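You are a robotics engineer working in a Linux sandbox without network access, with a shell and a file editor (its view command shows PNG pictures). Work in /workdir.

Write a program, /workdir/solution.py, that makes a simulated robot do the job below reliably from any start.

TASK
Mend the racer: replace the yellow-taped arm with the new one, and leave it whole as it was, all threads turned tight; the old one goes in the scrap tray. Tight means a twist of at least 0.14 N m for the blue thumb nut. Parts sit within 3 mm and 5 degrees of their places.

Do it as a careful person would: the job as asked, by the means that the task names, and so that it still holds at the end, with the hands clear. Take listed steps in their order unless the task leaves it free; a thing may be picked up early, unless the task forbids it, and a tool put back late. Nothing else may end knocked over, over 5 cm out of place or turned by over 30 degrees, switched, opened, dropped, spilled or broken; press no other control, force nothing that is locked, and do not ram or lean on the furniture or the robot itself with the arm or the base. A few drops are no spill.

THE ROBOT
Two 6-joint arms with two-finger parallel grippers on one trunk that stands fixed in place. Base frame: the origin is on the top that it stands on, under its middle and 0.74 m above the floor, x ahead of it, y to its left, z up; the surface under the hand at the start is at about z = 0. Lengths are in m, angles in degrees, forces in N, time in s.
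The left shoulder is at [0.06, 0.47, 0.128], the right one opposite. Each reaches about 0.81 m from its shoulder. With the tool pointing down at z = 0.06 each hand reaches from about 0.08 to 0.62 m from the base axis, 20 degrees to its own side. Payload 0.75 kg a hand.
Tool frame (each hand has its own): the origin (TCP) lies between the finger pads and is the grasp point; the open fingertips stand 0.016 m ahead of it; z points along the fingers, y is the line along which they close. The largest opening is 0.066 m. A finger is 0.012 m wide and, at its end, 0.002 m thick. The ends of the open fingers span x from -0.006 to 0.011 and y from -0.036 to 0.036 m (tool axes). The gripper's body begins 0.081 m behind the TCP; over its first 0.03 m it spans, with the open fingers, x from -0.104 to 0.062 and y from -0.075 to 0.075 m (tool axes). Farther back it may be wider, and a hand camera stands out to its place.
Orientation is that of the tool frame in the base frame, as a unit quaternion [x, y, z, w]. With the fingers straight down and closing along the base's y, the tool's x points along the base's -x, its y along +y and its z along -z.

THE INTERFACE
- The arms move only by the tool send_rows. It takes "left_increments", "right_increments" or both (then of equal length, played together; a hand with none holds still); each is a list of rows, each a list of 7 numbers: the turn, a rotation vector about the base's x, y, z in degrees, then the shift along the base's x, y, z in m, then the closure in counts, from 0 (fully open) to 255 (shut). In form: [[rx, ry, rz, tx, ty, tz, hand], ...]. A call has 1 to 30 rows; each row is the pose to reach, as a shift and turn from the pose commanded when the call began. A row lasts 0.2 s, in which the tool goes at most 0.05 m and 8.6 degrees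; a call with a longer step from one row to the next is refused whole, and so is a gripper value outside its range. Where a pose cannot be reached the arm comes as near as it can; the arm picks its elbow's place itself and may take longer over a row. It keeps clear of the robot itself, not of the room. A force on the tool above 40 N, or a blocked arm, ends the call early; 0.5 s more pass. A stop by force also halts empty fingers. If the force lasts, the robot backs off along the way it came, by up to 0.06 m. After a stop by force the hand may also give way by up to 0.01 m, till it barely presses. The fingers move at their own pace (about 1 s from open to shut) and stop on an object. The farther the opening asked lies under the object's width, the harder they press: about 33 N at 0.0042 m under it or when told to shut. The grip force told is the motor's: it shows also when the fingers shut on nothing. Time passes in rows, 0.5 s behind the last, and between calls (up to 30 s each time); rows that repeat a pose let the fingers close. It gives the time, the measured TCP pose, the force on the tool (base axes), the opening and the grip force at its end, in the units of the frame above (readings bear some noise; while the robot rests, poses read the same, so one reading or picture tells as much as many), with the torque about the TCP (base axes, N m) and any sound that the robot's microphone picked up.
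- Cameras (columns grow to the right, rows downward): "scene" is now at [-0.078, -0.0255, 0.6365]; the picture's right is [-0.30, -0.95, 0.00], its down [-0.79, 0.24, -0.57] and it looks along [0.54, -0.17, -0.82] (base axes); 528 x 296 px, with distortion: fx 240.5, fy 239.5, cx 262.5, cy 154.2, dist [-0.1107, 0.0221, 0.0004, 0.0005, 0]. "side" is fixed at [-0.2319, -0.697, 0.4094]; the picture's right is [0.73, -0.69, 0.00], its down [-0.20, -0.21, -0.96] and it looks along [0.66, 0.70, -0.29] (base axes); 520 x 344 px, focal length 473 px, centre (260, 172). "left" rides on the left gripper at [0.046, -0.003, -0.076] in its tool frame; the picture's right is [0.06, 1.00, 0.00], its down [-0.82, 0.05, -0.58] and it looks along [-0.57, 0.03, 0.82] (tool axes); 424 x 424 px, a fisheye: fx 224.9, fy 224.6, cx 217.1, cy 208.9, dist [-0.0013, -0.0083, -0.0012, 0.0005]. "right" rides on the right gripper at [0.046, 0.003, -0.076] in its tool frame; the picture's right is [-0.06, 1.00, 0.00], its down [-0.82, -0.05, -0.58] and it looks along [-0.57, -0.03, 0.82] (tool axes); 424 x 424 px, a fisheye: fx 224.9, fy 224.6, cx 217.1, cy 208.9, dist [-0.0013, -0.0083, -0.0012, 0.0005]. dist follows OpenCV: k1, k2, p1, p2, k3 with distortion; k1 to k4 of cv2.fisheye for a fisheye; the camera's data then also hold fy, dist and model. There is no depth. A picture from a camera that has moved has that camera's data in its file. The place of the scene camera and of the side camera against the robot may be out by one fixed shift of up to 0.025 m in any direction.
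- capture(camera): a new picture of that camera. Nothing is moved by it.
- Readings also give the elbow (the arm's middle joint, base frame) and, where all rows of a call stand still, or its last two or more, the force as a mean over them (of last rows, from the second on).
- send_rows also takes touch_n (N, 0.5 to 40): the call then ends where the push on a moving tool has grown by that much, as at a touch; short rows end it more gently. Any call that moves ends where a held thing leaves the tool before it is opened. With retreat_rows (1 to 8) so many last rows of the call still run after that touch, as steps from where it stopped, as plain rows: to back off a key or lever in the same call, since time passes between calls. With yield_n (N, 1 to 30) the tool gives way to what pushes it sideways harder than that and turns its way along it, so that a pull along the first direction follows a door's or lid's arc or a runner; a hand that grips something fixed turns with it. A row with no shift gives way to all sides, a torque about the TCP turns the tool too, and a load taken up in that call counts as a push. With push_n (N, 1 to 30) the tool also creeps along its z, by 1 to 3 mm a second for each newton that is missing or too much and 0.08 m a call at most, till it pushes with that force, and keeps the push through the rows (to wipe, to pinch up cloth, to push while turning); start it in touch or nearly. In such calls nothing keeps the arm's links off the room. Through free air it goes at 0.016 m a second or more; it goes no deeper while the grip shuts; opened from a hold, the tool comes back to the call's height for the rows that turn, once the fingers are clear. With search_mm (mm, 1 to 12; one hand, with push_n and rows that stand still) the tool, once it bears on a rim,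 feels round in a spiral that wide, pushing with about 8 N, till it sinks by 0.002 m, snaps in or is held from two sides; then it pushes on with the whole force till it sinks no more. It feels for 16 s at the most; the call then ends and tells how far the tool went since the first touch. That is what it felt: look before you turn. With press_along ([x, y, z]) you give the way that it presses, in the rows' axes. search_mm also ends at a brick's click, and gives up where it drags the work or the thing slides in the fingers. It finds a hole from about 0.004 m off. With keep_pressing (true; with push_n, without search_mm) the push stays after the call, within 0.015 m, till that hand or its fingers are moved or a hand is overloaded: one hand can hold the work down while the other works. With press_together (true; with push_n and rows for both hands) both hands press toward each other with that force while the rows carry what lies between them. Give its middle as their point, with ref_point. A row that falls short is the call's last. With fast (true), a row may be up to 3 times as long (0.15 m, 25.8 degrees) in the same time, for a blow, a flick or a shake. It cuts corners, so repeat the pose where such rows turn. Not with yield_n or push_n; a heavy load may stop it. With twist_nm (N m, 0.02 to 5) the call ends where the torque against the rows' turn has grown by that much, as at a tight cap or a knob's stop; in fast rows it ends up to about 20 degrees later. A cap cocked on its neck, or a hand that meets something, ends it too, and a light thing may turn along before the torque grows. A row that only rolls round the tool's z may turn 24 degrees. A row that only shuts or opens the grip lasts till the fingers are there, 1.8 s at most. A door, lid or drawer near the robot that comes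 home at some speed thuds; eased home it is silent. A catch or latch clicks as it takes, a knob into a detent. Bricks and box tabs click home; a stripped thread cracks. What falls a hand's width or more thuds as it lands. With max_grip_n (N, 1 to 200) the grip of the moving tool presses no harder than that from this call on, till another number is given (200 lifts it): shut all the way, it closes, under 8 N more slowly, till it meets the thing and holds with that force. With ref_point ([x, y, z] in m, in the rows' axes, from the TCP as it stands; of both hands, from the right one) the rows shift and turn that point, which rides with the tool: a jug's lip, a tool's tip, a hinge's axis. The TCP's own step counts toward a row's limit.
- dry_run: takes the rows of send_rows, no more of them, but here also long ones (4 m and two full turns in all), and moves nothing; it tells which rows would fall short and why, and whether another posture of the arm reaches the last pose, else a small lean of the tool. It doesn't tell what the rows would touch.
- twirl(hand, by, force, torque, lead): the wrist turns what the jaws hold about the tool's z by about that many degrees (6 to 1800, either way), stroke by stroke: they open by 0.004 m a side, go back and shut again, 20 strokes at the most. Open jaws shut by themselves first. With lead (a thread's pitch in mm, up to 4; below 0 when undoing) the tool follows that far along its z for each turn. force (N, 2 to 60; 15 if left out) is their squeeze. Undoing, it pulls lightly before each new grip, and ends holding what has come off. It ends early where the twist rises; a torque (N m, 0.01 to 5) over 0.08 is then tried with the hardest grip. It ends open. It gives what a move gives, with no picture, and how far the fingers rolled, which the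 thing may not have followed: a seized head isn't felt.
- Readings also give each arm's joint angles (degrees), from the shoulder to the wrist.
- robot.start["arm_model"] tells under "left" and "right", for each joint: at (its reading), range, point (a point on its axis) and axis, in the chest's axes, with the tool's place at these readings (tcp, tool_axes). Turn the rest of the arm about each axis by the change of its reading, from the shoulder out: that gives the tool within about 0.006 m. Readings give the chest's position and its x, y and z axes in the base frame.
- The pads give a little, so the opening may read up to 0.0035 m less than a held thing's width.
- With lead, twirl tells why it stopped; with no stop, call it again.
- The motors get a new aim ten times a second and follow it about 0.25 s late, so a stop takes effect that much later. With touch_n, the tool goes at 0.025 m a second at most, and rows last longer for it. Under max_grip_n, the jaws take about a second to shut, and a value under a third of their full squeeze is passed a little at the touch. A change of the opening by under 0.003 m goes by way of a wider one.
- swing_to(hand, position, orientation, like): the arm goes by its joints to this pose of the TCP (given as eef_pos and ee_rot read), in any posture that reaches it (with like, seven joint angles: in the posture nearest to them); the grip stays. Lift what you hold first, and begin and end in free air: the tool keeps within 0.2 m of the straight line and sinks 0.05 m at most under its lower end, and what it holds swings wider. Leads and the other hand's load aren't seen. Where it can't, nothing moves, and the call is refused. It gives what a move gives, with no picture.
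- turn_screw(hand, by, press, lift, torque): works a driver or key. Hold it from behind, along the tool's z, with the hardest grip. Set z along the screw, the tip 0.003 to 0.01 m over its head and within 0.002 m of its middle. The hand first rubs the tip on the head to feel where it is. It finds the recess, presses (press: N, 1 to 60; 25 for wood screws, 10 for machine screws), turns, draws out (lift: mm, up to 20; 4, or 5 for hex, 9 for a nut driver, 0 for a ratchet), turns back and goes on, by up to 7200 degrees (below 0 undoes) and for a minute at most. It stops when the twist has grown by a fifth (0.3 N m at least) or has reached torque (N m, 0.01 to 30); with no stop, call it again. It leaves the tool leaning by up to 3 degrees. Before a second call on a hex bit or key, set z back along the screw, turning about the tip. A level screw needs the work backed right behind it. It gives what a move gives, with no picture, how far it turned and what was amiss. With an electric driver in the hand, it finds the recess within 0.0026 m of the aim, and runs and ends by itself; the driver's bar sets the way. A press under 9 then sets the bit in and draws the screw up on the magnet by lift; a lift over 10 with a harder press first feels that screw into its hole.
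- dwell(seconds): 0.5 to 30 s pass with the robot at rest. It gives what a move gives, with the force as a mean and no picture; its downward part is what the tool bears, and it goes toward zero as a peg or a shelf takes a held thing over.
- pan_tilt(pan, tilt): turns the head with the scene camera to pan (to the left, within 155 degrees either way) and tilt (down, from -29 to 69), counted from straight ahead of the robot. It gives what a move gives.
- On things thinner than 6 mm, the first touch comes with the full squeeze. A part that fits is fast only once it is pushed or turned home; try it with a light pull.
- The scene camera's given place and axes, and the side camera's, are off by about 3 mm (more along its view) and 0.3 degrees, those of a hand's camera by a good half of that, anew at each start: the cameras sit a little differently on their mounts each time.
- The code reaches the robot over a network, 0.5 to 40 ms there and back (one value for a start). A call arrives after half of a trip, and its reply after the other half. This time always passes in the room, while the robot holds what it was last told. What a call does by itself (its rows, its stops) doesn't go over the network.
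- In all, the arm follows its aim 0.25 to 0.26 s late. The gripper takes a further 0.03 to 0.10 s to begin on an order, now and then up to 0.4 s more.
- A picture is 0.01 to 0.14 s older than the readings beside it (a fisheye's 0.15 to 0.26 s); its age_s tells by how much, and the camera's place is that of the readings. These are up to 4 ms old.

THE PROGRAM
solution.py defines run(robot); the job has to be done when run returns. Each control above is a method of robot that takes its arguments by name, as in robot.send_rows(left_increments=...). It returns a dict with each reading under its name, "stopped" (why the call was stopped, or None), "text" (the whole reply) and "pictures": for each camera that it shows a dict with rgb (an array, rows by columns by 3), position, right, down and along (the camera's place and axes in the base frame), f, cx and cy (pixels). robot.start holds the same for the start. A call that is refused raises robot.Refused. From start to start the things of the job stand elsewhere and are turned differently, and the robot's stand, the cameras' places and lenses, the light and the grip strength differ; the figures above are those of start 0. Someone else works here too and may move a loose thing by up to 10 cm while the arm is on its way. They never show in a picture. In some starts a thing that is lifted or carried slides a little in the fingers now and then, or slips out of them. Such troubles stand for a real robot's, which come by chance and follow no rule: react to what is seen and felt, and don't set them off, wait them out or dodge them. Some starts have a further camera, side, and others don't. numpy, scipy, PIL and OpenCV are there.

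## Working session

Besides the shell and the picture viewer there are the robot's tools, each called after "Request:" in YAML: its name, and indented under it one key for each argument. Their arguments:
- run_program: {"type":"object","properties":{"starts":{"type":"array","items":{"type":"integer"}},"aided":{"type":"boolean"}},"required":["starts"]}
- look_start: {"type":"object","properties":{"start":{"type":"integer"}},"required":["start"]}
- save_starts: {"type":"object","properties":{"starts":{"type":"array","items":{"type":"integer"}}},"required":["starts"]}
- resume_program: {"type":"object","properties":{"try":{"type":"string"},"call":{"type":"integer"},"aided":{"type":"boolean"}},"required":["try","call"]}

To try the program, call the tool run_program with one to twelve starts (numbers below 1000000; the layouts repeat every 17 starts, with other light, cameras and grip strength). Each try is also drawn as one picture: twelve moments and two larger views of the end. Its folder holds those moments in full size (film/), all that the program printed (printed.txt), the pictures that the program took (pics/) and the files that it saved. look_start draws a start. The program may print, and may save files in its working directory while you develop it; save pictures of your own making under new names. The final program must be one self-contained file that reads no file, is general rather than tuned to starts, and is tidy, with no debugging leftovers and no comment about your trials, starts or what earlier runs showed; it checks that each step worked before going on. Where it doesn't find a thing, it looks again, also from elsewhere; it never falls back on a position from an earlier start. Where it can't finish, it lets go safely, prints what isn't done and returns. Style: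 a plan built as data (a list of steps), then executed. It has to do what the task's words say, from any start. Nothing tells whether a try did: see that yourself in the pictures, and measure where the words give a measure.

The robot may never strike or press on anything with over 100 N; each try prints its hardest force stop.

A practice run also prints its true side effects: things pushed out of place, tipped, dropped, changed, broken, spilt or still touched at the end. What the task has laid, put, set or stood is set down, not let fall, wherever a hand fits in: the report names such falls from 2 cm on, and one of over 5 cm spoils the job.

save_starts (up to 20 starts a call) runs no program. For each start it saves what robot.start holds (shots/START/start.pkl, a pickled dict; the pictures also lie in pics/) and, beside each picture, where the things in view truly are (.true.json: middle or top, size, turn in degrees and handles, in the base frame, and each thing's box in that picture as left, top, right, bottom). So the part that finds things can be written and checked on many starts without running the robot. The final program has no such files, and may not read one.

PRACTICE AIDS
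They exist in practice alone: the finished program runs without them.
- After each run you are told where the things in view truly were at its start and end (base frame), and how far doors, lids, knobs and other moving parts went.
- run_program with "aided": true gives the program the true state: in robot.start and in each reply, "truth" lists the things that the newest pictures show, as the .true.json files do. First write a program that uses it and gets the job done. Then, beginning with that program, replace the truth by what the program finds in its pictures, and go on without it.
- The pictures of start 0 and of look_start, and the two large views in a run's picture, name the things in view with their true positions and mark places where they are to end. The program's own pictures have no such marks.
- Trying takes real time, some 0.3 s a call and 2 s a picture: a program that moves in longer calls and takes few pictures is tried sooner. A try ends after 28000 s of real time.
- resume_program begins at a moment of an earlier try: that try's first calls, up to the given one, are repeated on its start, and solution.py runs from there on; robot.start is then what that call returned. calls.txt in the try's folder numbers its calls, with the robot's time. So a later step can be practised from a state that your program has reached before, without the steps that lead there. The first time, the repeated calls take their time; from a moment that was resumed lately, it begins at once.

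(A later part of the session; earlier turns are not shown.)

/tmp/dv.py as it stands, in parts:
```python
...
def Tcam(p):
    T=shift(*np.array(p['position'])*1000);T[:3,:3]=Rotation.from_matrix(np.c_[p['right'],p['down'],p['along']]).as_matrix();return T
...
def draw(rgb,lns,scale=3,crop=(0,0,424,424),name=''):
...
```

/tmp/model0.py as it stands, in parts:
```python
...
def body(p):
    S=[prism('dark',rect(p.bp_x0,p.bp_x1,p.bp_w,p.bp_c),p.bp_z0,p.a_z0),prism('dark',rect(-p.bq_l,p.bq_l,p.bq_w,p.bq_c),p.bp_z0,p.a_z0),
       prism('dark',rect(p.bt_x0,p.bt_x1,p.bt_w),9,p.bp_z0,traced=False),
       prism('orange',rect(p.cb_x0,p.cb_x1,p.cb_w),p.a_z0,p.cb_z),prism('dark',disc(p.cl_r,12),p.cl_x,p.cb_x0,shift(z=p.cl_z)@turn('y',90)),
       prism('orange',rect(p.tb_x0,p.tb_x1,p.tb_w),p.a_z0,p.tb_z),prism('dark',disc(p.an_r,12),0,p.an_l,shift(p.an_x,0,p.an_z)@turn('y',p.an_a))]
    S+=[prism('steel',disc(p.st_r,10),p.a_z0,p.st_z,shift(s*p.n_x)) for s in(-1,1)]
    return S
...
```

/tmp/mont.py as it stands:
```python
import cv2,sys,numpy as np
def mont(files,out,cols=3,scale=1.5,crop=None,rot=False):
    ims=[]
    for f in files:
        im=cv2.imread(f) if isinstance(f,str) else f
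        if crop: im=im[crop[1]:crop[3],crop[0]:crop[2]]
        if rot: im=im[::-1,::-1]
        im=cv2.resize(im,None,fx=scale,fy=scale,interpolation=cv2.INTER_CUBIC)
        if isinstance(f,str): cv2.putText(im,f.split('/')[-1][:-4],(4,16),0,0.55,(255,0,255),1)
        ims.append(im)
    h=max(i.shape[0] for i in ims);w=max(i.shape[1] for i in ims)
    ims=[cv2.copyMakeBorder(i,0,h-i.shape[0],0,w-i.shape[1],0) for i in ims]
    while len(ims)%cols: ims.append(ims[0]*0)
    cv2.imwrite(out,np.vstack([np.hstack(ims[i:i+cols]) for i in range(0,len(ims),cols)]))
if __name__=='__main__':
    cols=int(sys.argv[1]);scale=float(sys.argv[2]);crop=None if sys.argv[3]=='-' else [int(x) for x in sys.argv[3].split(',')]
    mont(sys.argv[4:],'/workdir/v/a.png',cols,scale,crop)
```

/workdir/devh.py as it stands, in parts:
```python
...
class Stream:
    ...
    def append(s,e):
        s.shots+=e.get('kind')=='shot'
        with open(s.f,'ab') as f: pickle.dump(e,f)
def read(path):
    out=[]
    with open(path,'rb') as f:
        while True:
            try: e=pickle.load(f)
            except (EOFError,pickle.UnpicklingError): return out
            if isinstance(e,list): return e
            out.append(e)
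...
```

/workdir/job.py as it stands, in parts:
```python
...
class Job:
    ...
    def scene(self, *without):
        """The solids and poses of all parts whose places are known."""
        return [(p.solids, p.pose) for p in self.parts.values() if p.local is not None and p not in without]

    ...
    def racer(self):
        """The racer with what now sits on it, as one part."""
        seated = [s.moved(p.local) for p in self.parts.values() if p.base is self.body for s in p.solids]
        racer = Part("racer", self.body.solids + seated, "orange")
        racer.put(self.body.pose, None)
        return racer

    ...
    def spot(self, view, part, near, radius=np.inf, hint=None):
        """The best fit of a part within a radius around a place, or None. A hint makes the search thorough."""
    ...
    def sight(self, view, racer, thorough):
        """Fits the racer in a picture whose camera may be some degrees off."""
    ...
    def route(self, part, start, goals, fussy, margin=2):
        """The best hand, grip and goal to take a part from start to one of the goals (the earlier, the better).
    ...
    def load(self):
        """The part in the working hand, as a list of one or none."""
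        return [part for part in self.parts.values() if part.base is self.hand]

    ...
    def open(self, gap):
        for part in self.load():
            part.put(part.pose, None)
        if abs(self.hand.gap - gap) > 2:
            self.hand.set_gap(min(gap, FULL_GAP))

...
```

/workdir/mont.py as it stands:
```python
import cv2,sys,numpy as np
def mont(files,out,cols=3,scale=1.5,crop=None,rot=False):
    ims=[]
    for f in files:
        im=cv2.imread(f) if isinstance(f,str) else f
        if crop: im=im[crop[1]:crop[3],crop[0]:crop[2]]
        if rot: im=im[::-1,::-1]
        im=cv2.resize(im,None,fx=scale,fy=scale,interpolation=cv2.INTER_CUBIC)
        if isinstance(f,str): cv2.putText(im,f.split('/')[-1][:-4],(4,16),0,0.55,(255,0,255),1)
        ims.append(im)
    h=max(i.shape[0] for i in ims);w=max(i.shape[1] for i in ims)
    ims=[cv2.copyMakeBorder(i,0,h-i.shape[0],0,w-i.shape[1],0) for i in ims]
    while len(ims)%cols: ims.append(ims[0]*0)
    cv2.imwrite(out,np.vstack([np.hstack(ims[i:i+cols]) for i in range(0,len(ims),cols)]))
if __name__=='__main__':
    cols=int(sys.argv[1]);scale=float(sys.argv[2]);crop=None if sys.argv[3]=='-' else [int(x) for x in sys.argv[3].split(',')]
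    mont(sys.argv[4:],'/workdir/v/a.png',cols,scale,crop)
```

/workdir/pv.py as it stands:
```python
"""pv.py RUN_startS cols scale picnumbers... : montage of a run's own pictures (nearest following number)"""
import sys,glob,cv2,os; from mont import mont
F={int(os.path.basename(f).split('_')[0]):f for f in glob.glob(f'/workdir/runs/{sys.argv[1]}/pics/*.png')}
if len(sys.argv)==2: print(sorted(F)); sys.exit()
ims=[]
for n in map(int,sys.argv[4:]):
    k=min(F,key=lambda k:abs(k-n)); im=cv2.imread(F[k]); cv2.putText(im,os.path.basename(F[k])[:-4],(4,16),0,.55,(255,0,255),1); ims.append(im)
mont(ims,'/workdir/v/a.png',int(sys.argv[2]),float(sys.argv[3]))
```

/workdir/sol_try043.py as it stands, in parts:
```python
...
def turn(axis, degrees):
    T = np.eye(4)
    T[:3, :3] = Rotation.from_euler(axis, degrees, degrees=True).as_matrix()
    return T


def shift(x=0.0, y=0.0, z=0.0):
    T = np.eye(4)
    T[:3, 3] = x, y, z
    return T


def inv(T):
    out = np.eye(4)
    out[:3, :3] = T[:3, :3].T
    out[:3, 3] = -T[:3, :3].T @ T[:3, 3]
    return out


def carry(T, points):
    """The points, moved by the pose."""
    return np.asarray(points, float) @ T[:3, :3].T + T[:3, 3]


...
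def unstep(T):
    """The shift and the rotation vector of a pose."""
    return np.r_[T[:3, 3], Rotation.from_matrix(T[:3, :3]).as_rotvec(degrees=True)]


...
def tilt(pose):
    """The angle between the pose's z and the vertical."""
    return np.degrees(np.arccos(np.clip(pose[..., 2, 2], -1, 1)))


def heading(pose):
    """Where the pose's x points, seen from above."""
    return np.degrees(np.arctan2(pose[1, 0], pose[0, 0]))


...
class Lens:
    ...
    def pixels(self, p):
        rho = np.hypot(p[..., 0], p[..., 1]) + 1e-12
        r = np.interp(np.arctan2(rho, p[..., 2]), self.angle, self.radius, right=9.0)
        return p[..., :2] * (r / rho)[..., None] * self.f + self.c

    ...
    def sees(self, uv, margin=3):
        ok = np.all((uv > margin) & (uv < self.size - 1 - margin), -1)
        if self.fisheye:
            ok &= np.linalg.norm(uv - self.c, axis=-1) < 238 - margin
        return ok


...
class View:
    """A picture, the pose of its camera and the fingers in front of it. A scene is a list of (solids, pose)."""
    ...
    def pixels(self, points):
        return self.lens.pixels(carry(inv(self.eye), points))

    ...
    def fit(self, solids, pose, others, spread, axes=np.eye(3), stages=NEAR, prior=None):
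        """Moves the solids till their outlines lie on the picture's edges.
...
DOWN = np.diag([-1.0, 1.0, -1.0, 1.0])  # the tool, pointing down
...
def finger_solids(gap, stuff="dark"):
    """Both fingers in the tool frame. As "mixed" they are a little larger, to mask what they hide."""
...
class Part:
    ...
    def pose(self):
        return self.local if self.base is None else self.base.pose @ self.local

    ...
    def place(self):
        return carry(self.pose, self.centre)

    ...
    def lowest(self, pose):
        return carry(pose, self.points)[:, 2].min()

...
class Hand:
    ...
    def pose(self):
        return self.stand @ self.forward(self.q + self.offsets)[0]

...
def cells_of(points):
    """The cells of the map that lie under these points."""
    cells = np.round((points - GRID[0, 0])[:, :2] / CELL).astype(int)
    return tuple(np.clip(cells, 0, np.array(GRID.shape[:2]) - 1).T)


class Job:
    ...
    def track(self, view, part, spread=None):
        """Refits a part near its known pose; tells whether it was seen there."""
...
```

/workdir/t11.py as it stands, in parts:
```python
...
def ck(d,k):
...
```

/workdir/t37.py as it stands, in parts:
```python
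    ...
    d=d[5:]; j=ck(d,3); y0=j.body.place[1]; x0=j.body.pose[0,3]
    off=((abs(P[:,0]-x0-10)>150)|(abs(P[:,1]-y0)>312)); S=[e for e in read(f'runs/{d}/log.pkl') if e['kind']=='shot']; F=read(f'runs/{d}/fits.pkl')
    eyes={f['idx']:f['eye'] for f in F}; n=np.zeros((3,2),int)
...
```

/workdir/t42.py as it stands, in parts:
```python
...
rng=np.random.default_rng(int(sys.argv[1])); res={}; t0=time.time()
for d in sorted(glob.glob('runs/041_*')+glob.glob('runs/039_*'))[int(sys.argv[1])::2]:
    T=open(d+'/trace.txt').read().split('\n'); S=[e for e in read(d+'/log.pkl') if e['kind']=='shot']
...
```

```bash
cd /workdir && cat t11.py dv.py; ls runs/042_start3005 | head -50; ls runs | wc -l; du -sh runs
```

```text
import sys,time,pickle,glob; from job import *
import devh
np.set_printoptions(precision=1,suppress=True,linewidth=180)
class R: start={'time_s':2}
def ck(d,k):
    f=sorted(glob.glob(f'/workdir/runs/{d}/ck_*.pkl'),key=lambda f:float(f.split('ck_')[1].split('_')[0]))[k]
    import parts; parts.Grips=type('Grips',(),{})
    job=pickle.loads(pickle.load(open(f,'rb'))[0])
    for n,p in make_parts().items():
        q=job.parts[n]
        for a,v in p.__dict__.items():
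            if a not in ('base','local','sure','seat') or a not in q.__dict__: setattr(q,a,v)
    return job
def tray_goals(j,part):
    tray = j.parts["tray"].pose
    floor = shift(*tray[:2, 3], 4) @ turn("z", heading(tray))
    return [floor @ shift(x) @ turn("z", yaw) @ shift(-carry(rest, part.centre)[0]) @ rest
                 for rest in part.rests[:2] for x in (0, -16, 16) for yaw in (0, 180, -12, 168, 12, 192)]
if __name__=='__main__':
    for d in ('015_start0','015_start14'):
        j=ck(d,4); p=j.parts['old arm']; t=time.time()
        h,g,goal=j.route(p,p.pose,tray_goals(j,p),False)
        for T in (p.pose@g,goal@g): print(h.side,unstep(T@DOWN),h.posture(T),h.effort(T),time.time()-t)
from devh import read
import pickle,glob,sys,cv2,numpy as np
from mont import mont
def run(n): return sorted(glob.glob(f'/workdir/runs/{n:03d}_*'))[0]
def shots(n,cam=None):
    return [e for e in read(run(n)+'/log.pkl') if e['kind']=='shot' and (cam is None or e['cam']==cam)]
def show(n,idx,cols=3,scale=1.5,crop=None,out='a'):
    S=shots(n); ims=[]
    for i in idx:
        im=np.ascontiguousarray(S[i]['pic']['rgb'][...,::-1])
        if crop: im=im[crop[1]:crop[3],crop[0]:crop[2]]
        im=cv2.resize(im,None,fx=scale,fy=scale,interpolation=cv2.INTER_CUBIC)
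        cv2.putText(im,f"{i} {S[i]['tag']}",(4,16),0,0.55,(255,0,255),1); ims.append(im)
    mont(ims,f'/workdir/v/{out}.png',cols,1)
from geo import *
np.set_printoptions(precision=2,suppress=True,linewidth=180)
def Tread(o,h='right'):
    T=shift(*np.array(o[h+'_eef_pos'])*1000);T[:3,:3]=Rotation.from_quat(o[h+'_ee_rot']).as_matrix();return T
def Tcam(p):
    T=shift(*np.array(p['position'])*1000);T[:3,:3]=Rotation.from_matrix(np.c_[p['right'],p['down'],p['along']]).as_matrix();return T
def starts():
    import os
    return {int(k):pickle.load(open(f'/workdir/shots/{k}/start.pkl','rb')) for k in sorted(os.listdir('/workdir/shots'),key=int)}
def draw(rgb,lns,scale=3,crop=(0,0,424,424),name=''):
    im=cv2.resize(np.ascontiguousarray(np.clip(rgb,0,255).astype(np.uint8)[...,::-1]),None,fx=scale,fy=scale,interpolation=cv2.INTER_CUBIC)
    for ln in lns:
        for k,uv in enumerate(ln['uv']):
            good='sc' not in ln or ln['sc'][k]>.2
            cv2.circle(im,tuple(np.round(((uv+.5)*scale-.5)*8).astype(int)),7,(0,255,255) if good else (255,0,255),-1,cv2.LINE_AA,3)
    im=im[int(crop[1]*scale):int(crop[3]*scale),int(crop[0]*scale):int(crop[2]*scale)].copy()
    cv2.putText(im,name,(4,16),0,0.55,(255,0,255),1)
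    return im
def showfits(n,idx,cols=3,scale=1.8,crop=(50,0,384,290),out='a'):
    d=run(n) if isinstance(n,int) else sorted(glob.glob(f'/workdir/runs/*{n}'))[-1]
    S=[e for e in read(d+'/log.pkl') if e['kind']=='shot']; F=read(d+'/fits.pkl'); ims=[]
    for i in idx:
        if isinstance(i,str): i=[k for k,s in enumerate(S) if int(s['tag'][1:])>=int(i)][0]
        i%=len(S); f=[x for x in F if x['idx']==i]
        ims.append(draw(S[i]['pic']['rgb'],f[-3:],scale,crop if S[i]['cam']!='scene' else (0,0,528,296),f"{i} {S[i]['tag']} "+' '.join(f"{x['share']:.2f}/{x['count']:.0f}" for x in f[-3:])))
    mont(ims,f'/workdir/v/{out}.png',cols,1)
calls.txt
ck_1014.1_0.337_-0.112_0.117_0.229_0.400_0.253.pkl
ck_1060.2_0.374_-0.134_0.089_0.229_0.400_0.253.pkl
ck_1089.5_0.287_-0.136_0.093_0.229_0.400_0.253.pkl
ck_1153.0_0.290_-0.133_0.094_0.229_0.400_0.253.pkl
ck_116.3_0.263_0.015_0.065_0.229_0.400_0.253.pkl
ck_1184.7_0.375_-0.131_0.092_0.229_0.400_0.253.pkl
ck_1192.0_0.338_-0.113_0.116_0.229_0.400_0.253.pkl
ck_1236.3_0.337_-0.113_0.118_0.229_0.400_0.253.pkl
ck_1243.8_0.215_-0.394_0.253_0.229_0.400_0.253.pkl
ck_245.2_0.327_-0.218_0.066_0.229_0.400_0.253.pkl
ck_374.8_0.365_-0.258_0.064_0.229_0.400_0.253.pkl
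ck_38.7_0.369_-0.157_0.141_0.229_0.399_0.252.pkl
ck_417.5_0.413_-0.372_0.065_0.229_0.400_0.253.pkl
ck_464.6_0.401_0.009_0.086_0.229_0.400_0.253.pkl
ck_525.6_0.340_-0.113_0.113_0.229_0.400_0.253.pkl
ck_526.6_0.340_-0.113_0.113_0.229_0.400_0.253.pkl
ck_527.7_0.340_-0.113_0.113_0.229_0.400_0.253.pkl
ck_528.7_0.340_-0.113_0.113_0.229_0.400_0.253.pkl
ck_58.8_0.407_0.047_0.138_0.229_0.400_0.253.pkl
ck_582.8_0.338_-0.115_0.119_0.229_0.400_0.253.pkl
ck_654.2_0.289_-0.132_0.095_0.229_0.400_0.253.pkl
ck_741.0_0.287_-0.135_0.092_0.229_0.400_0.253.pkl
ck_80.3_0.303_-0.332_0.132_0.229_0.400_0.253.pkl
ck_806.6_0.375_-0.133_0.095_0.229_0.400_0.253.pkl
ck_911.5_0.374_-0.134_0.093_0.229_0.400_0.253.pkl
ck_921.1_0.333_-0.114_0.116_0.229_0.400_0.253.pkl
ck_951.4_0.337_-0.113_0.112_0.229_0.400_0.253.pkl
ck_979.1_0.339_-0.112_0.116_0.229_0.400_0.253.pkl
ck_980.1_0.339_-0.112_0.116_0.229_0.400_0.253.pkl
film
film.png
fits.pkl
log.pkl
pics
printed.txt
solution.py
trace.txt
128
14G	runs
```

```bash
cd /workdir && cat > t40.py <<'E'
from t11 import *
from mont import mont
ims=[]
for d in sorted(glob.glob('runs/04[12]_*'))+sorted(glob.glob('runs/039_*'))[:6]:
    d=d[5:]
    j=ck(d,5)
    b=np.uint8(j.bare); c=cv2.morphologyEx(b,cv2.MORPH_CLOSE,np.ones((3,3)))
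    im=np.zeros((*b.shape,3),np.uint8); im[c>0]=(0,0,255); im[b>0]=(120,200,120)
    for p in j.parts.values():
        if p.local is not None and p.base is not j.hand: im[cells_of(carry(p.pose,p.points))]=(255,100,0)
    im=cv2.resize(im[::-1,::-1][:,40:],None,fx=2.6,fy=2.6,interpolation=cv2.INTER_NEAREST)
    cv2.putText(im,f"{d} L{int(d.split('start')[1])%17}",(4,16),0,.55,(255,0,255),1); ims.append(im)
mont(ims,'v/a.png',3,1)
E
python3 t40.py
```

```text
(no output)
```

View /workdir/v/a.png

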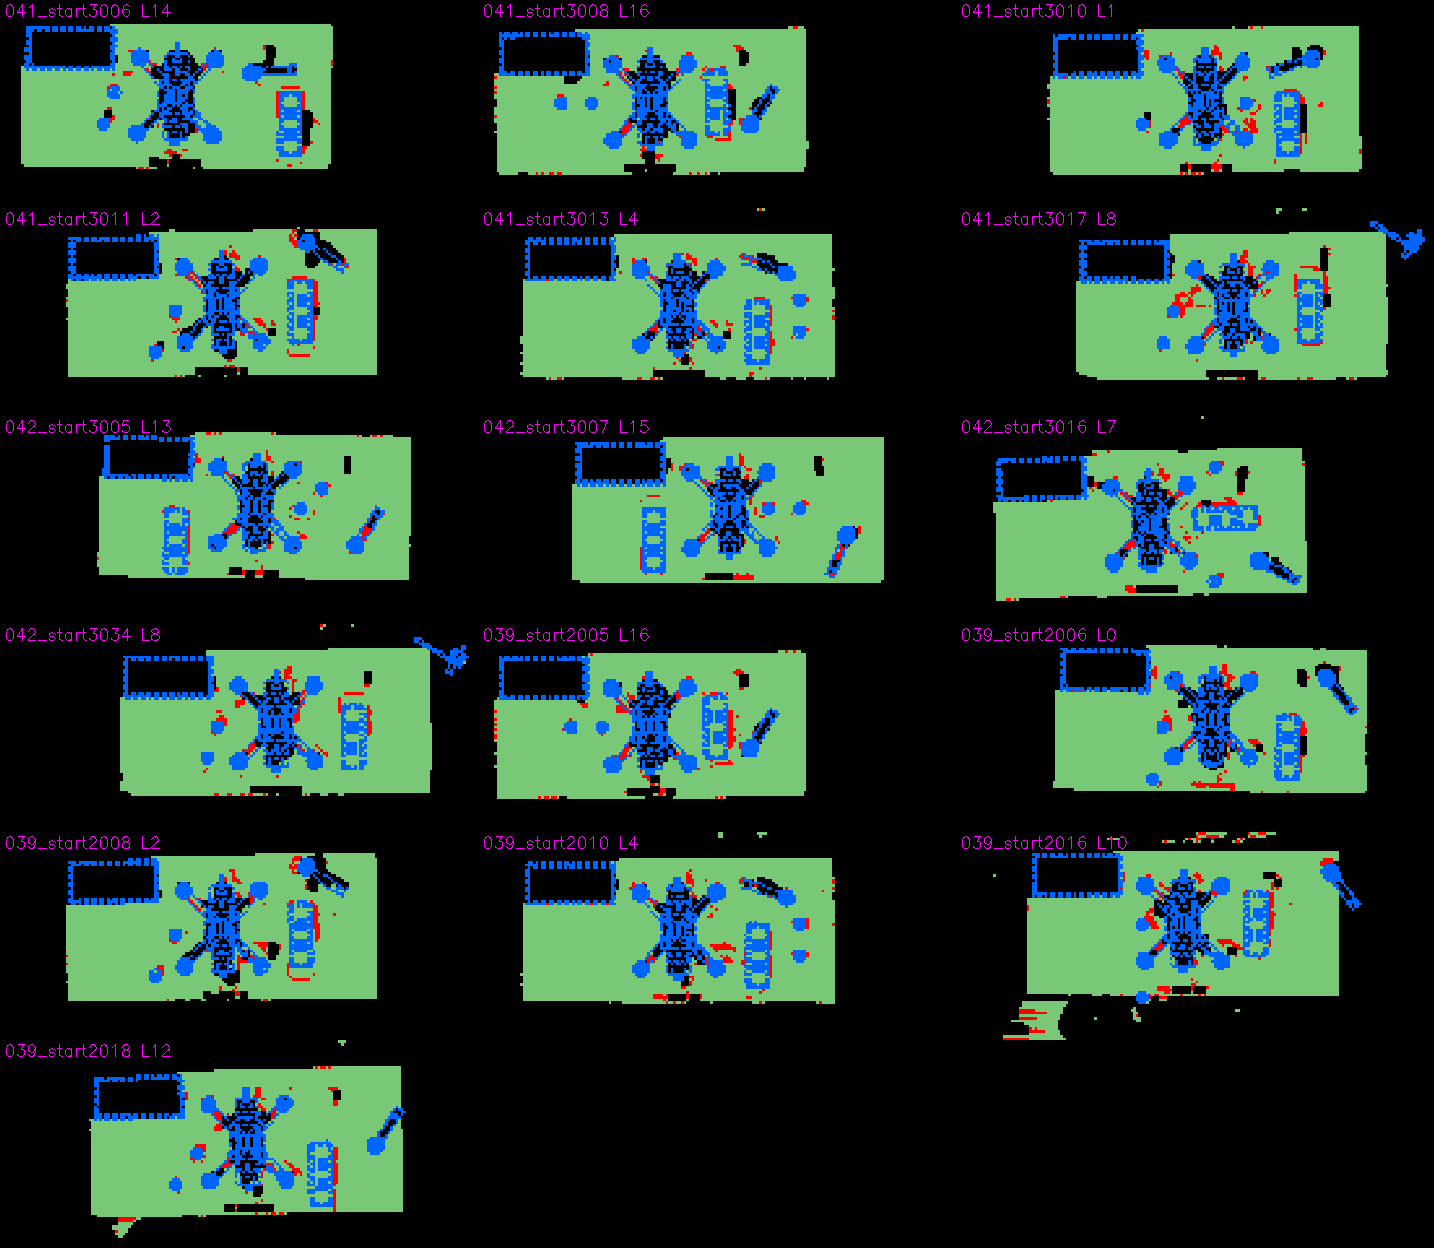

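```bash
cd /workdir && cat > t41.py <<'E'
from t11 import *
from devh import read
from mont import mont
from dv import draw
def views(d):
    S=[e for e in read(f'runs/{d}/log.pkl') if e['kind']=='shot']; F=read(f'runs/{d}/fits.pkl')
    eyes={f['idx']:f['eye'] for f in F}
    return [(S[i],eyes[i]) for i in sorted(eyes) if 0<=i<len(S)]
if __name__=='__main__':
  ims=[]
  for d in ('042_start3005','042_start3007','039_start2016','039_start2018','041_start3010','041_start3011','041_start3013','041_start3006'):
    j=ck(d,3); c=j.body.pose[:3,3]+[90,-180,20]; print(d,unstep(j.body.pose))
    V=[(s,e,View(s['pic'],e)) for s,e in views(d)[:30]]
    V=[(s,e,v,v.pixels(c[None])[0]) for s,e,v in V]
    V=[x for x in V if x[2].lens.sees(x[3],40) and x[3][1]<260]
    for s,e,v,uv in sorted(V,key=lambda x:np.linalg.norm(x[1][:3,3]-c))[:4]:
        im=cv2.getRectSubPix(np.clip(v.rgb,0,255).astype(np.uint8)[...,::-1].copy(),(80,80),tuple(map(float,uv)))
        im=cv2.resize(im,None,fx=2.4,fy=2.4,interpolation=cv2.INTER_CUBIC); cv2.putText(im,f"{d[-4:]} {s['tag']} {np.linalg.norm(e[:3,3]-c):.0f}",(2,12),0,.45,(255,0,255),1); ims.append(im)
  mont(ims,'v/a.png',8,1)
E
python3 t41.py
```

```text
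042_start3005 [ 344.83 -132.23   -0.06   -0.02   -0.11   -0.73]
042_start3007 [ 337.21 -124.33    0.09   -0.07    0.04    0.26]
039_start2016 [343.37 -78.23  -0.02  -0.07   0.    -0.34]
039_start2018 [ 322.46 -116.93   -0.11   -0.05    0.03    1.04]
041_start3010 [ 324.28 -120.25   -0.12   -0.08   -0.14    0.72]
041_start3011 [333.57 -68.53  -0.15  -0.07  -0.07   0.47]
041_start3013 [328.78 -25.79  -0.02  -0.05  -0.09   0.41]
041_start3006 [333.58  19.98  -0.34  -0.17  -0.09  -0.71]
```

View /workdir/v/a.png

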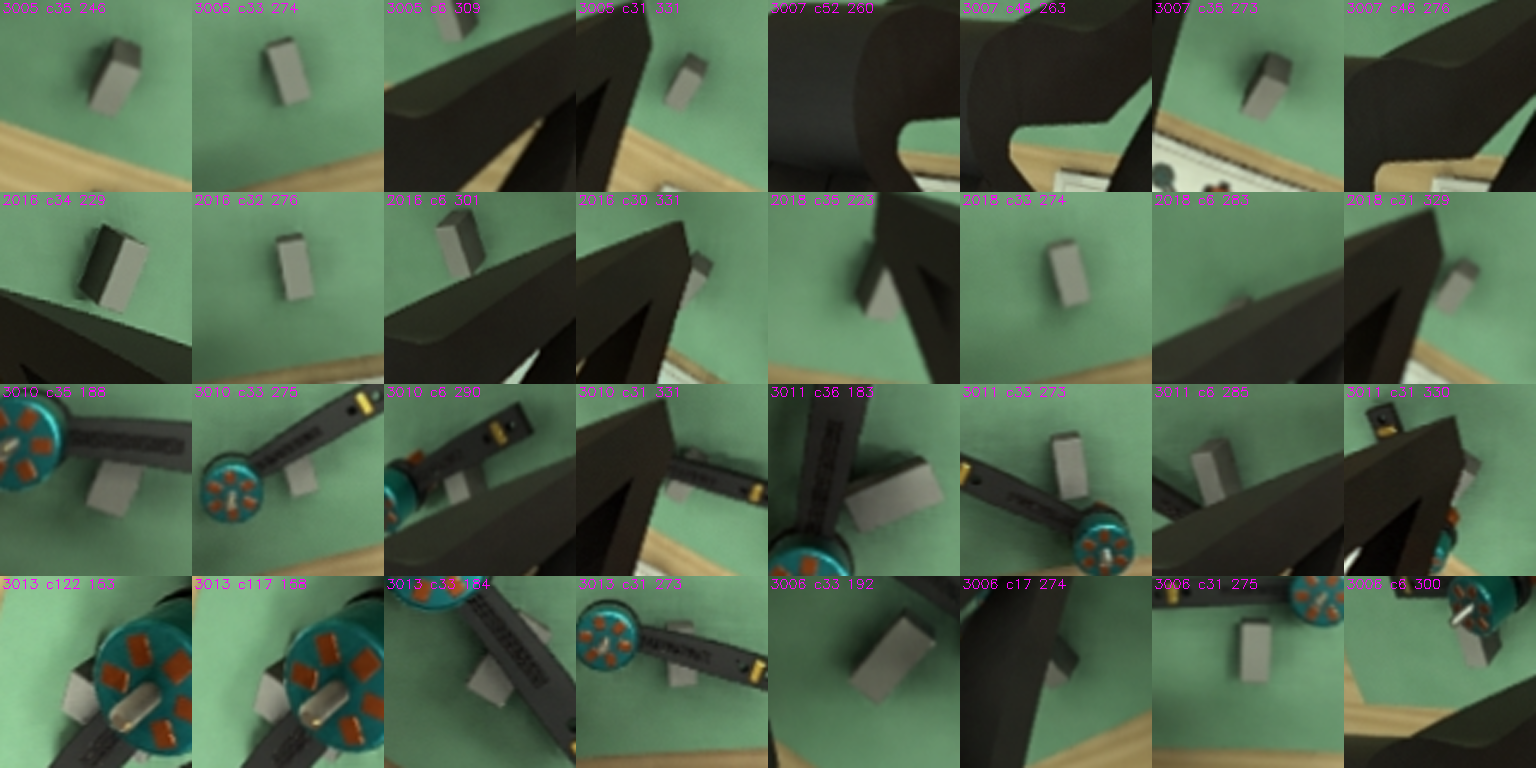

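```bash
cd /workdir && python3 pv.py 043_start4020 4 0.9 372 377 379 383 391 393 408 410 && sed -n 380,412p runs/043_start4020/calls.txt | cut -c1-260
```

```text
380 897.2 s send_rows
381 899.6 s send_rows
382 901.7 s send_rows
383 906.3 s send_rows
384 908.7 s send_rows
385 910.8 s send_rows
386 913.6 s send_rows
387 916.5 s send_rows
388 918.1 s send_rows
389 920.5 s send_rows
390 922.2 s send_rows
391 925.6 s send_rows
392 925.6 s capture
393 931.6 s send_rows
394 931.6 s capture
395 963.8 s send_rows
396 966.1 s send_rows
397 968.3 s send_rows
398 973.0 s send_rows
399 975.4 s send_rows
400 977.4 s send_rows
401 979.5 s send_rows
402 982.3 s send_rows
403 985.0 s send_rows
404 986.6 s send_rows
405 989.0 s send_rows
406 990.7 s send_rows
407 994.1 s send_rows
408 994.1 s capture
409 1000.2 s send_rows
410 1000.3 s capture
411 1032.4 s send_rows
412 1035.2 s send_rows
```

View /workdir/v/a.png

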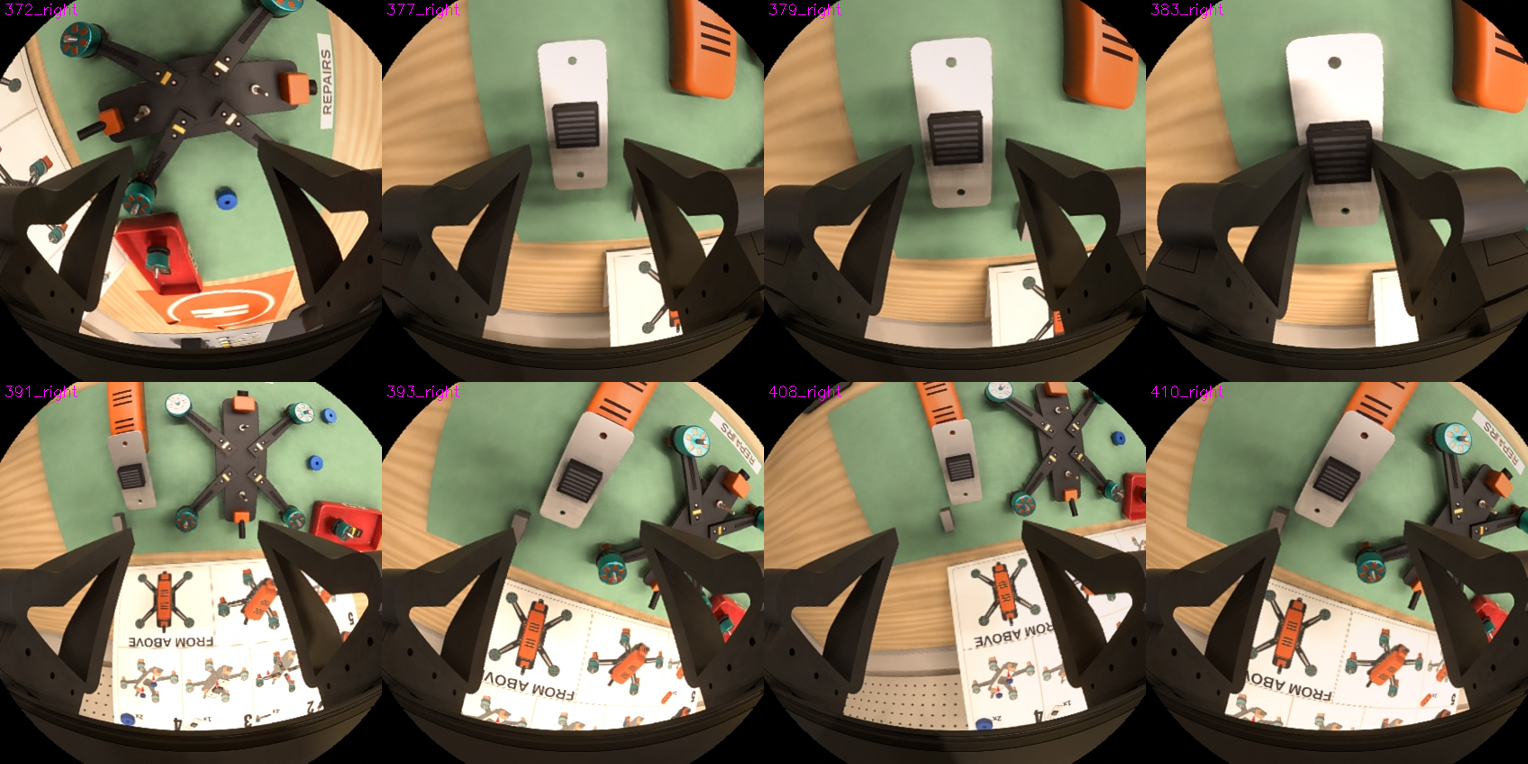

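```bash
cd /workdir && ls runs/043_start4020/pics | sed -n 1,4p; cat runs/043_start4020/pics/393_right.json | head -c 900; cat > t42.py <<'E'
from t11 import *
import json
from dv import Tcam,draw
from mont import mont
import job as J
J.trace=lambda *a,**k: None
def pic(run,n,cam='right'):
    p=json.load(open(f'runs/{run}/pics/{n:03d}_{cam}.json')); p['rgb']=cv2.imread(f'runs/{run}/pics/{n:03d}_{cam}.png')[...,::-1].copy()
    if 'f' not in p: p['f']=p['fx']
    return p
def view_of(j,run,n):
    p=pic(run,n); eye=Tcam(p); racer=j.racer()
    for _ in range(2):
        v=View(p,eye); fit=j.sight(v,racer,True); eye=racer.pose@inv(fit.pose)@eye
    print('racer',round(fit.share,2),int(fit.count),unstep(inv(Tcam(p))@eye))
    return View(p,eye,[(finger_solids(66,'mixed'),eye@inv(j.hand.mount))])
def state():
    j=ck('042_start3034',11); j.body.local=shift(330,-175)
    for n in ('canopy','plate','front nut','rear nut','old arm','tray'): j.parts[n].local=None; j.parts[n].base=None
    j.parts['canopy'].local=shift(254,-315)@j.parts['canopy'].rests[0]
    return j
if __name__=='__main__':
    j=state(); P=j.parts['plate']; C=j.parts['canopy']; ims=[]
    for n in (391,393,408,410):
        v=view_of(j,'043_start4020',n)
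        if n==391:
            f=j.spot(v,C,C.place,60); C.local=f.pose; print('canopy',f.share,unstep(f.pose))
        f=j.spot(v,P,np.array([364,-318,31.]),110,None if n in (391,408) else f.pose)
        print(n,round(f.share,2),int(f.count),carry(f.pose,P.centre),heading(f.pose),tilt(f.pose),P.lowest(f.pose))
        v.fit(P.solids,f.pose,j.scene(P),[1]*6); ims.append(draw(v.rgb,[v.last],1.8,(50,0,384,290),str(n)))
    mont(ims,'v/a.png',2,1)
    P.local=f.pose; P.sure=True
    pickle.dump((P.local,C.local),open('/workdir/st4020.pkl','wb'))
    t=time.time(); w=j.route(P,P.pose,[j.body.pose@P.seat],True); print(w and (w[0].side,w[1].cost),time.time()-t)
E
python3 t42.py
```

```text
000_left.json
000_left.png
000_right.json
000_right.png
{"position": [0.3143, -0.3311, 0.2096], "right": [-0.4589, 0.8881, -0.0259], "down": [0.7254, 0.3913, 0.5664], "along": [0.5131, 0.2411, -0.8238], "f": 224.9, "cx": 217.1, "cy": 208.9, "fy": 224.6, "dist": [-0.0013, -0.0083, -0.0012, 0.0005], "model": "fisheye", "age_s": 0.2}racer 0.76 327 [ 3.94 -0.77 -2.71 -0.14  0.11  2.29]
canopy 0.6969368499488128 [ 271.79 -324.79   -3.52   19.83  -31.49 -174.48]
391 0.95 73 [ 340.66 -314.31   30.31] 0.40657761665400544 17.56857037370335 5.858613459915182
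racer 0.63 274 [ 4.69  0.78 -0.5  -0.84 -0.24  2.46]
393 0.83 169 [ 330.88 -313.04   32.24] -179.13988532278904 6.381356043428111 19.511837478419057
racer 0.74 232 [ 4.5   1.19 -2.51  0.23 -0.17  2.11]
408 1.0 105 [ 342.41 -314.22   35.67] 176.0468864394922 18.344833853626522 10.254119984582182
racer 0.65 296 [ 4.08  1.15 -0.11 -0.74 -0.14  2.48]
410 1.0 207 [ 342.56 -314.01   34.7 ] 176.32640047777625 17.92265821184812 9.825025817757943
('right', np.float64(0.0)) 0.09888792037963867
```

View /workdir/v/a.png

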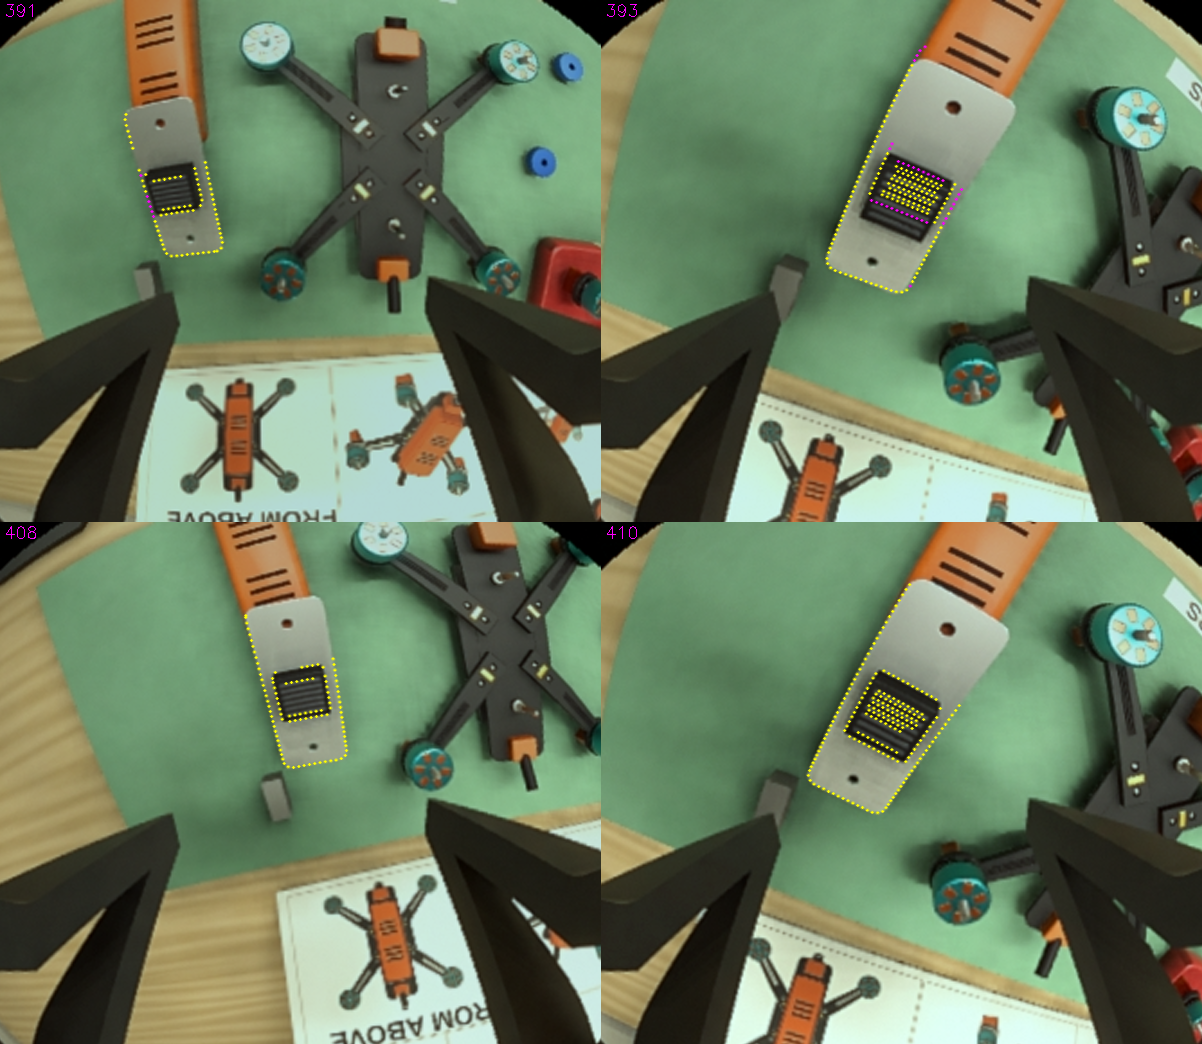

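```bash
cd /workdir && ls runs/043_start4020/film; cat > t43.py <<'E'
from t42 import *
j=state(); P=j.parts['plate']; C=j.parts['canopy']
pl,_=pickle.load(open('st4020.pkl','rb'))
print({n:(p.local is not None and p.place.round(), p.base and p.base.name) for n,p in j.parts.items()})
for spin in (0,180):
  for dz in (0,-4,-8,4):
    P.local=shift(z=dz)@pl@turn('z',spin); P.sure=True
    t=time.time(); w=j.route(P,P.pose,[j.body.pose@P.seat],True); print(spin,dz,w and (w[0].side,w[1].cost,unstep(P.pose@w[1].pose@DOWN)),round(time.time()-t,2))
E
python3 t43.py
```

```text
00_0s.png
01_43s.png
02_91s.png
03_134s.png
04_195s.png
05_277s.png
06_426s.png
07_593s.png
08_827s.png
09_1032s.png
10_1239s.png
11_1435s.png
{'body': (array([ 335., -175.,   34.]), None), 'tray': (False, None), 'canopy': (array([ 254., -315.,   23.]), None), 'plate': (False, None), 'front nut': (False, None), 'rear nut': (False, None), 'old arm': (False, None), 'new arm': (array([ 283., -222.,   37.]), 'body'), 'arm 1': (array([ 377., -128.,   37.]), 'body'), 'arm 2': (array([ 282., -128.,   37.]), 'body'), 'arm 3': (array([ 377., -222.,   37.]), 'body')}
0 0 ('right', np.float64(0.0), array([ 349.78, -314.26,   47.29,   -0.29,   17.92,   -3.51])) 0.03
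0 -4 ('right', np.float64(0.0), array([ 349.78, -314.26,   43.29,   -0.29,   17.92,   -3.51])) 0.02
0 -8 ('right', np.float64(0.0), array([ 349.78, -314.26,   39.29,   -0.29,   17.92,   -3.51])) 0.02
0 4 ('right', np.float64(0.0), array([ 349.78, -314.26,   51.29,   -0.29,   17.92,   -3.51])) 0.02
180 0 ('right', np.float64(0.0), array([ 349.78, -314.26,   47.29,   -0.29,   17.92,   -3.51])) 0.02
180 -4 ('right', np.float64(0.0), array([ 349.78, -314.26,   43.29,   -0.29,   17.92,   -3.51])) 0.02
180 -8 ('right', np.float64(0.0), array([ 349.78, -314.26,   39.29,   -0.29,   17.92,   -3.51])) 0.02
180 4 ('right', np.float64(0.0), array([ 349.78, -314.26,   51.29,   -0.29,   17.92,   -3.51])) 0.02
```

View /workdir/runs/043_start4020/film.png

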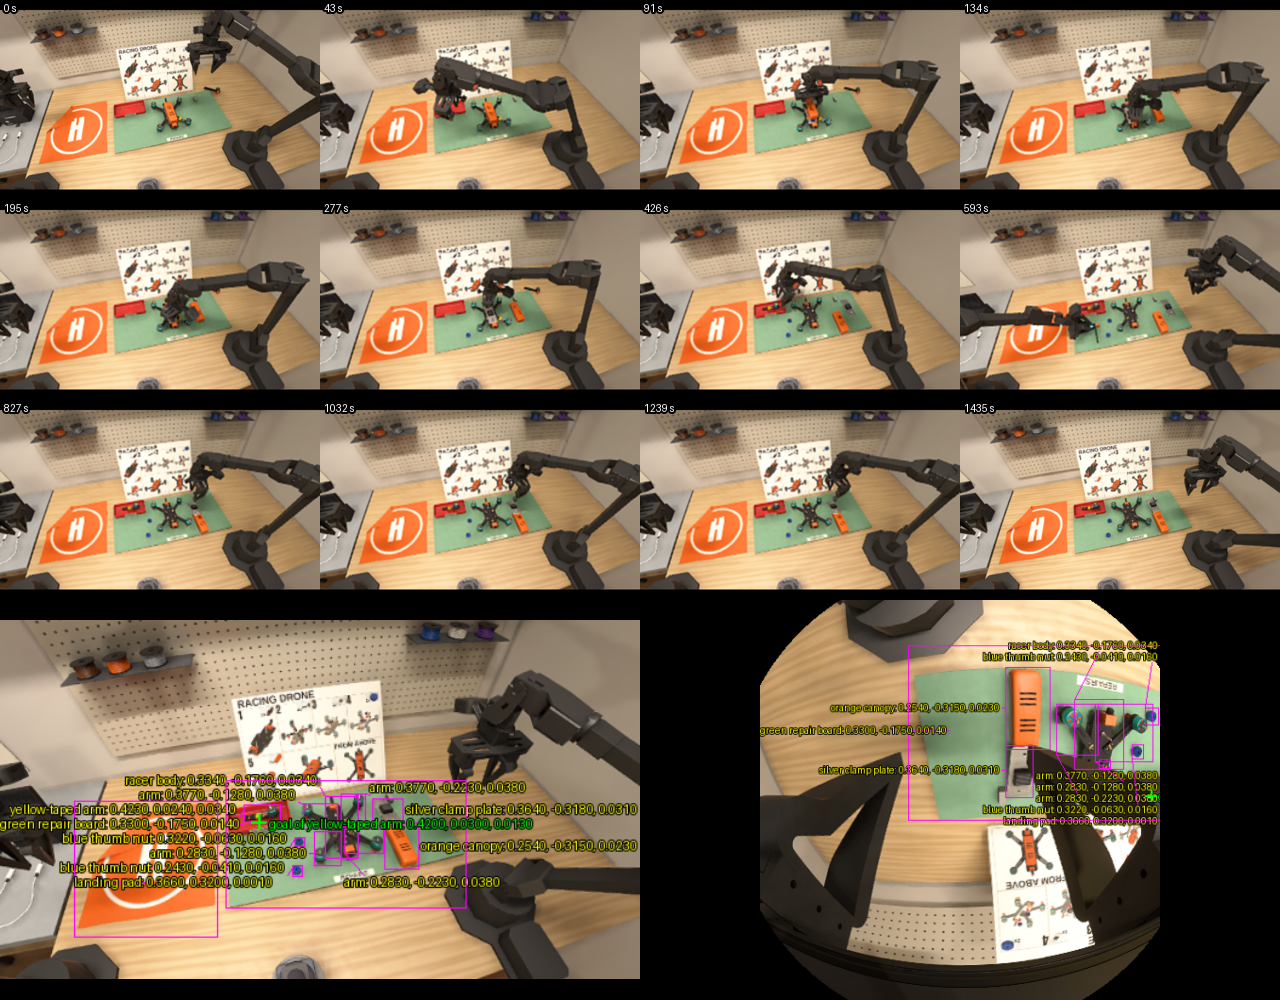

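```bash
cd /workdir && cat > t44.py <<'E'
from t42 import *
j=state(); P=j.parts['plate']; C=j.parts['canopy']; ims=[]
for a,b in ((391,393),(408,410),(426,428),(459,461),(528,530),(567,569)):
    for n in (a,b):
        v=view_of(j,'043_start4020',n)
        if n==391: j.track(v,C); print('canopy',unstep(C.pose))
        t=time.time()
        f=j.spot(v,P,np.array([364,-318,31.]),110,None if n==a else f.pose)
        P.local=f.pose; P.sure=True
        w=j.route(P,P.pose,[j.body.pose@P.seat],True)
        print(n,round(f.share,2),int(f.count),carry(f.pose,P.centre),round(heading(f.pose)),round(tilt(f.pose)),round(P.lowest(f.pose),1),w and (w[0].side,w[1].cost),round(time.time()-t,1))
        v.fit(P.solids,f.pose,j.scene(P),[1]*6); ims.append(draw(v.rgb,[v.last],1.15,(50,0,384,290),str(n)))
mont(ims,'v/a.png',4,1)
E
python3 t44.py | grep -v ^racer
```

```text
canopy [ 254.05 -315.27  -29.16   -0.34   -0.64    0.43]
391 0.95 99 [ 340.15 -313.6    33.24] -180 18 8.3 ('right', np.float64(0.0)) 1.8
393 1.0 226 [ 340.02 -313.24   35.23] -180 19 9.7 ('right', np.float64(0.0)) 26.4
408 1.0 131 [ 342.42 -314.24   35.49] -4 18 10.2 ('right', np.float64(0.0)) 1.9
410 1.0 239 [ 342.51 -314.01   34.94] 176 18 9.9 ('right', np.float64(0.0)) 25.0
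426 1.0 128 [ 349.2  -314.78   34.07] -2 17 10.2 ('right', np.float64(0.0)) 3.1
428 1.0 235 [ 349.34 -314.45   33.32] 178 17 9.7 ('right', np.float64(0.0)) 25.9
459 1.0 130 [ 349.96 -315.38   34.99] -2 17 10.7 ('right', np.float64(0.0)) 3.1
461 1.0 227 [ 349.82 -314.36   33.36] 178 17 9.7 ('right', np.float64(0.0)) 24.8
528 1.0 129 [ 351.42 -314.12   33.43] -1 17 9.4 ('right', np.float64(0.0)) 2.5
530 0.99 232 [ 351.55 -313.87   32.96] 179 16 9.5 ('right', np.float64(0.0)) 30.1
567 0.98 370 [ 364.52 -317.45   30.79] -180 15 9.0 ('right', np.float64(0.0)) 22.8
569 0.95 422 [ 364.59 -317.39   30.37] 0 15 8.5 ('right', np.float64(0.0)) 24.8
```

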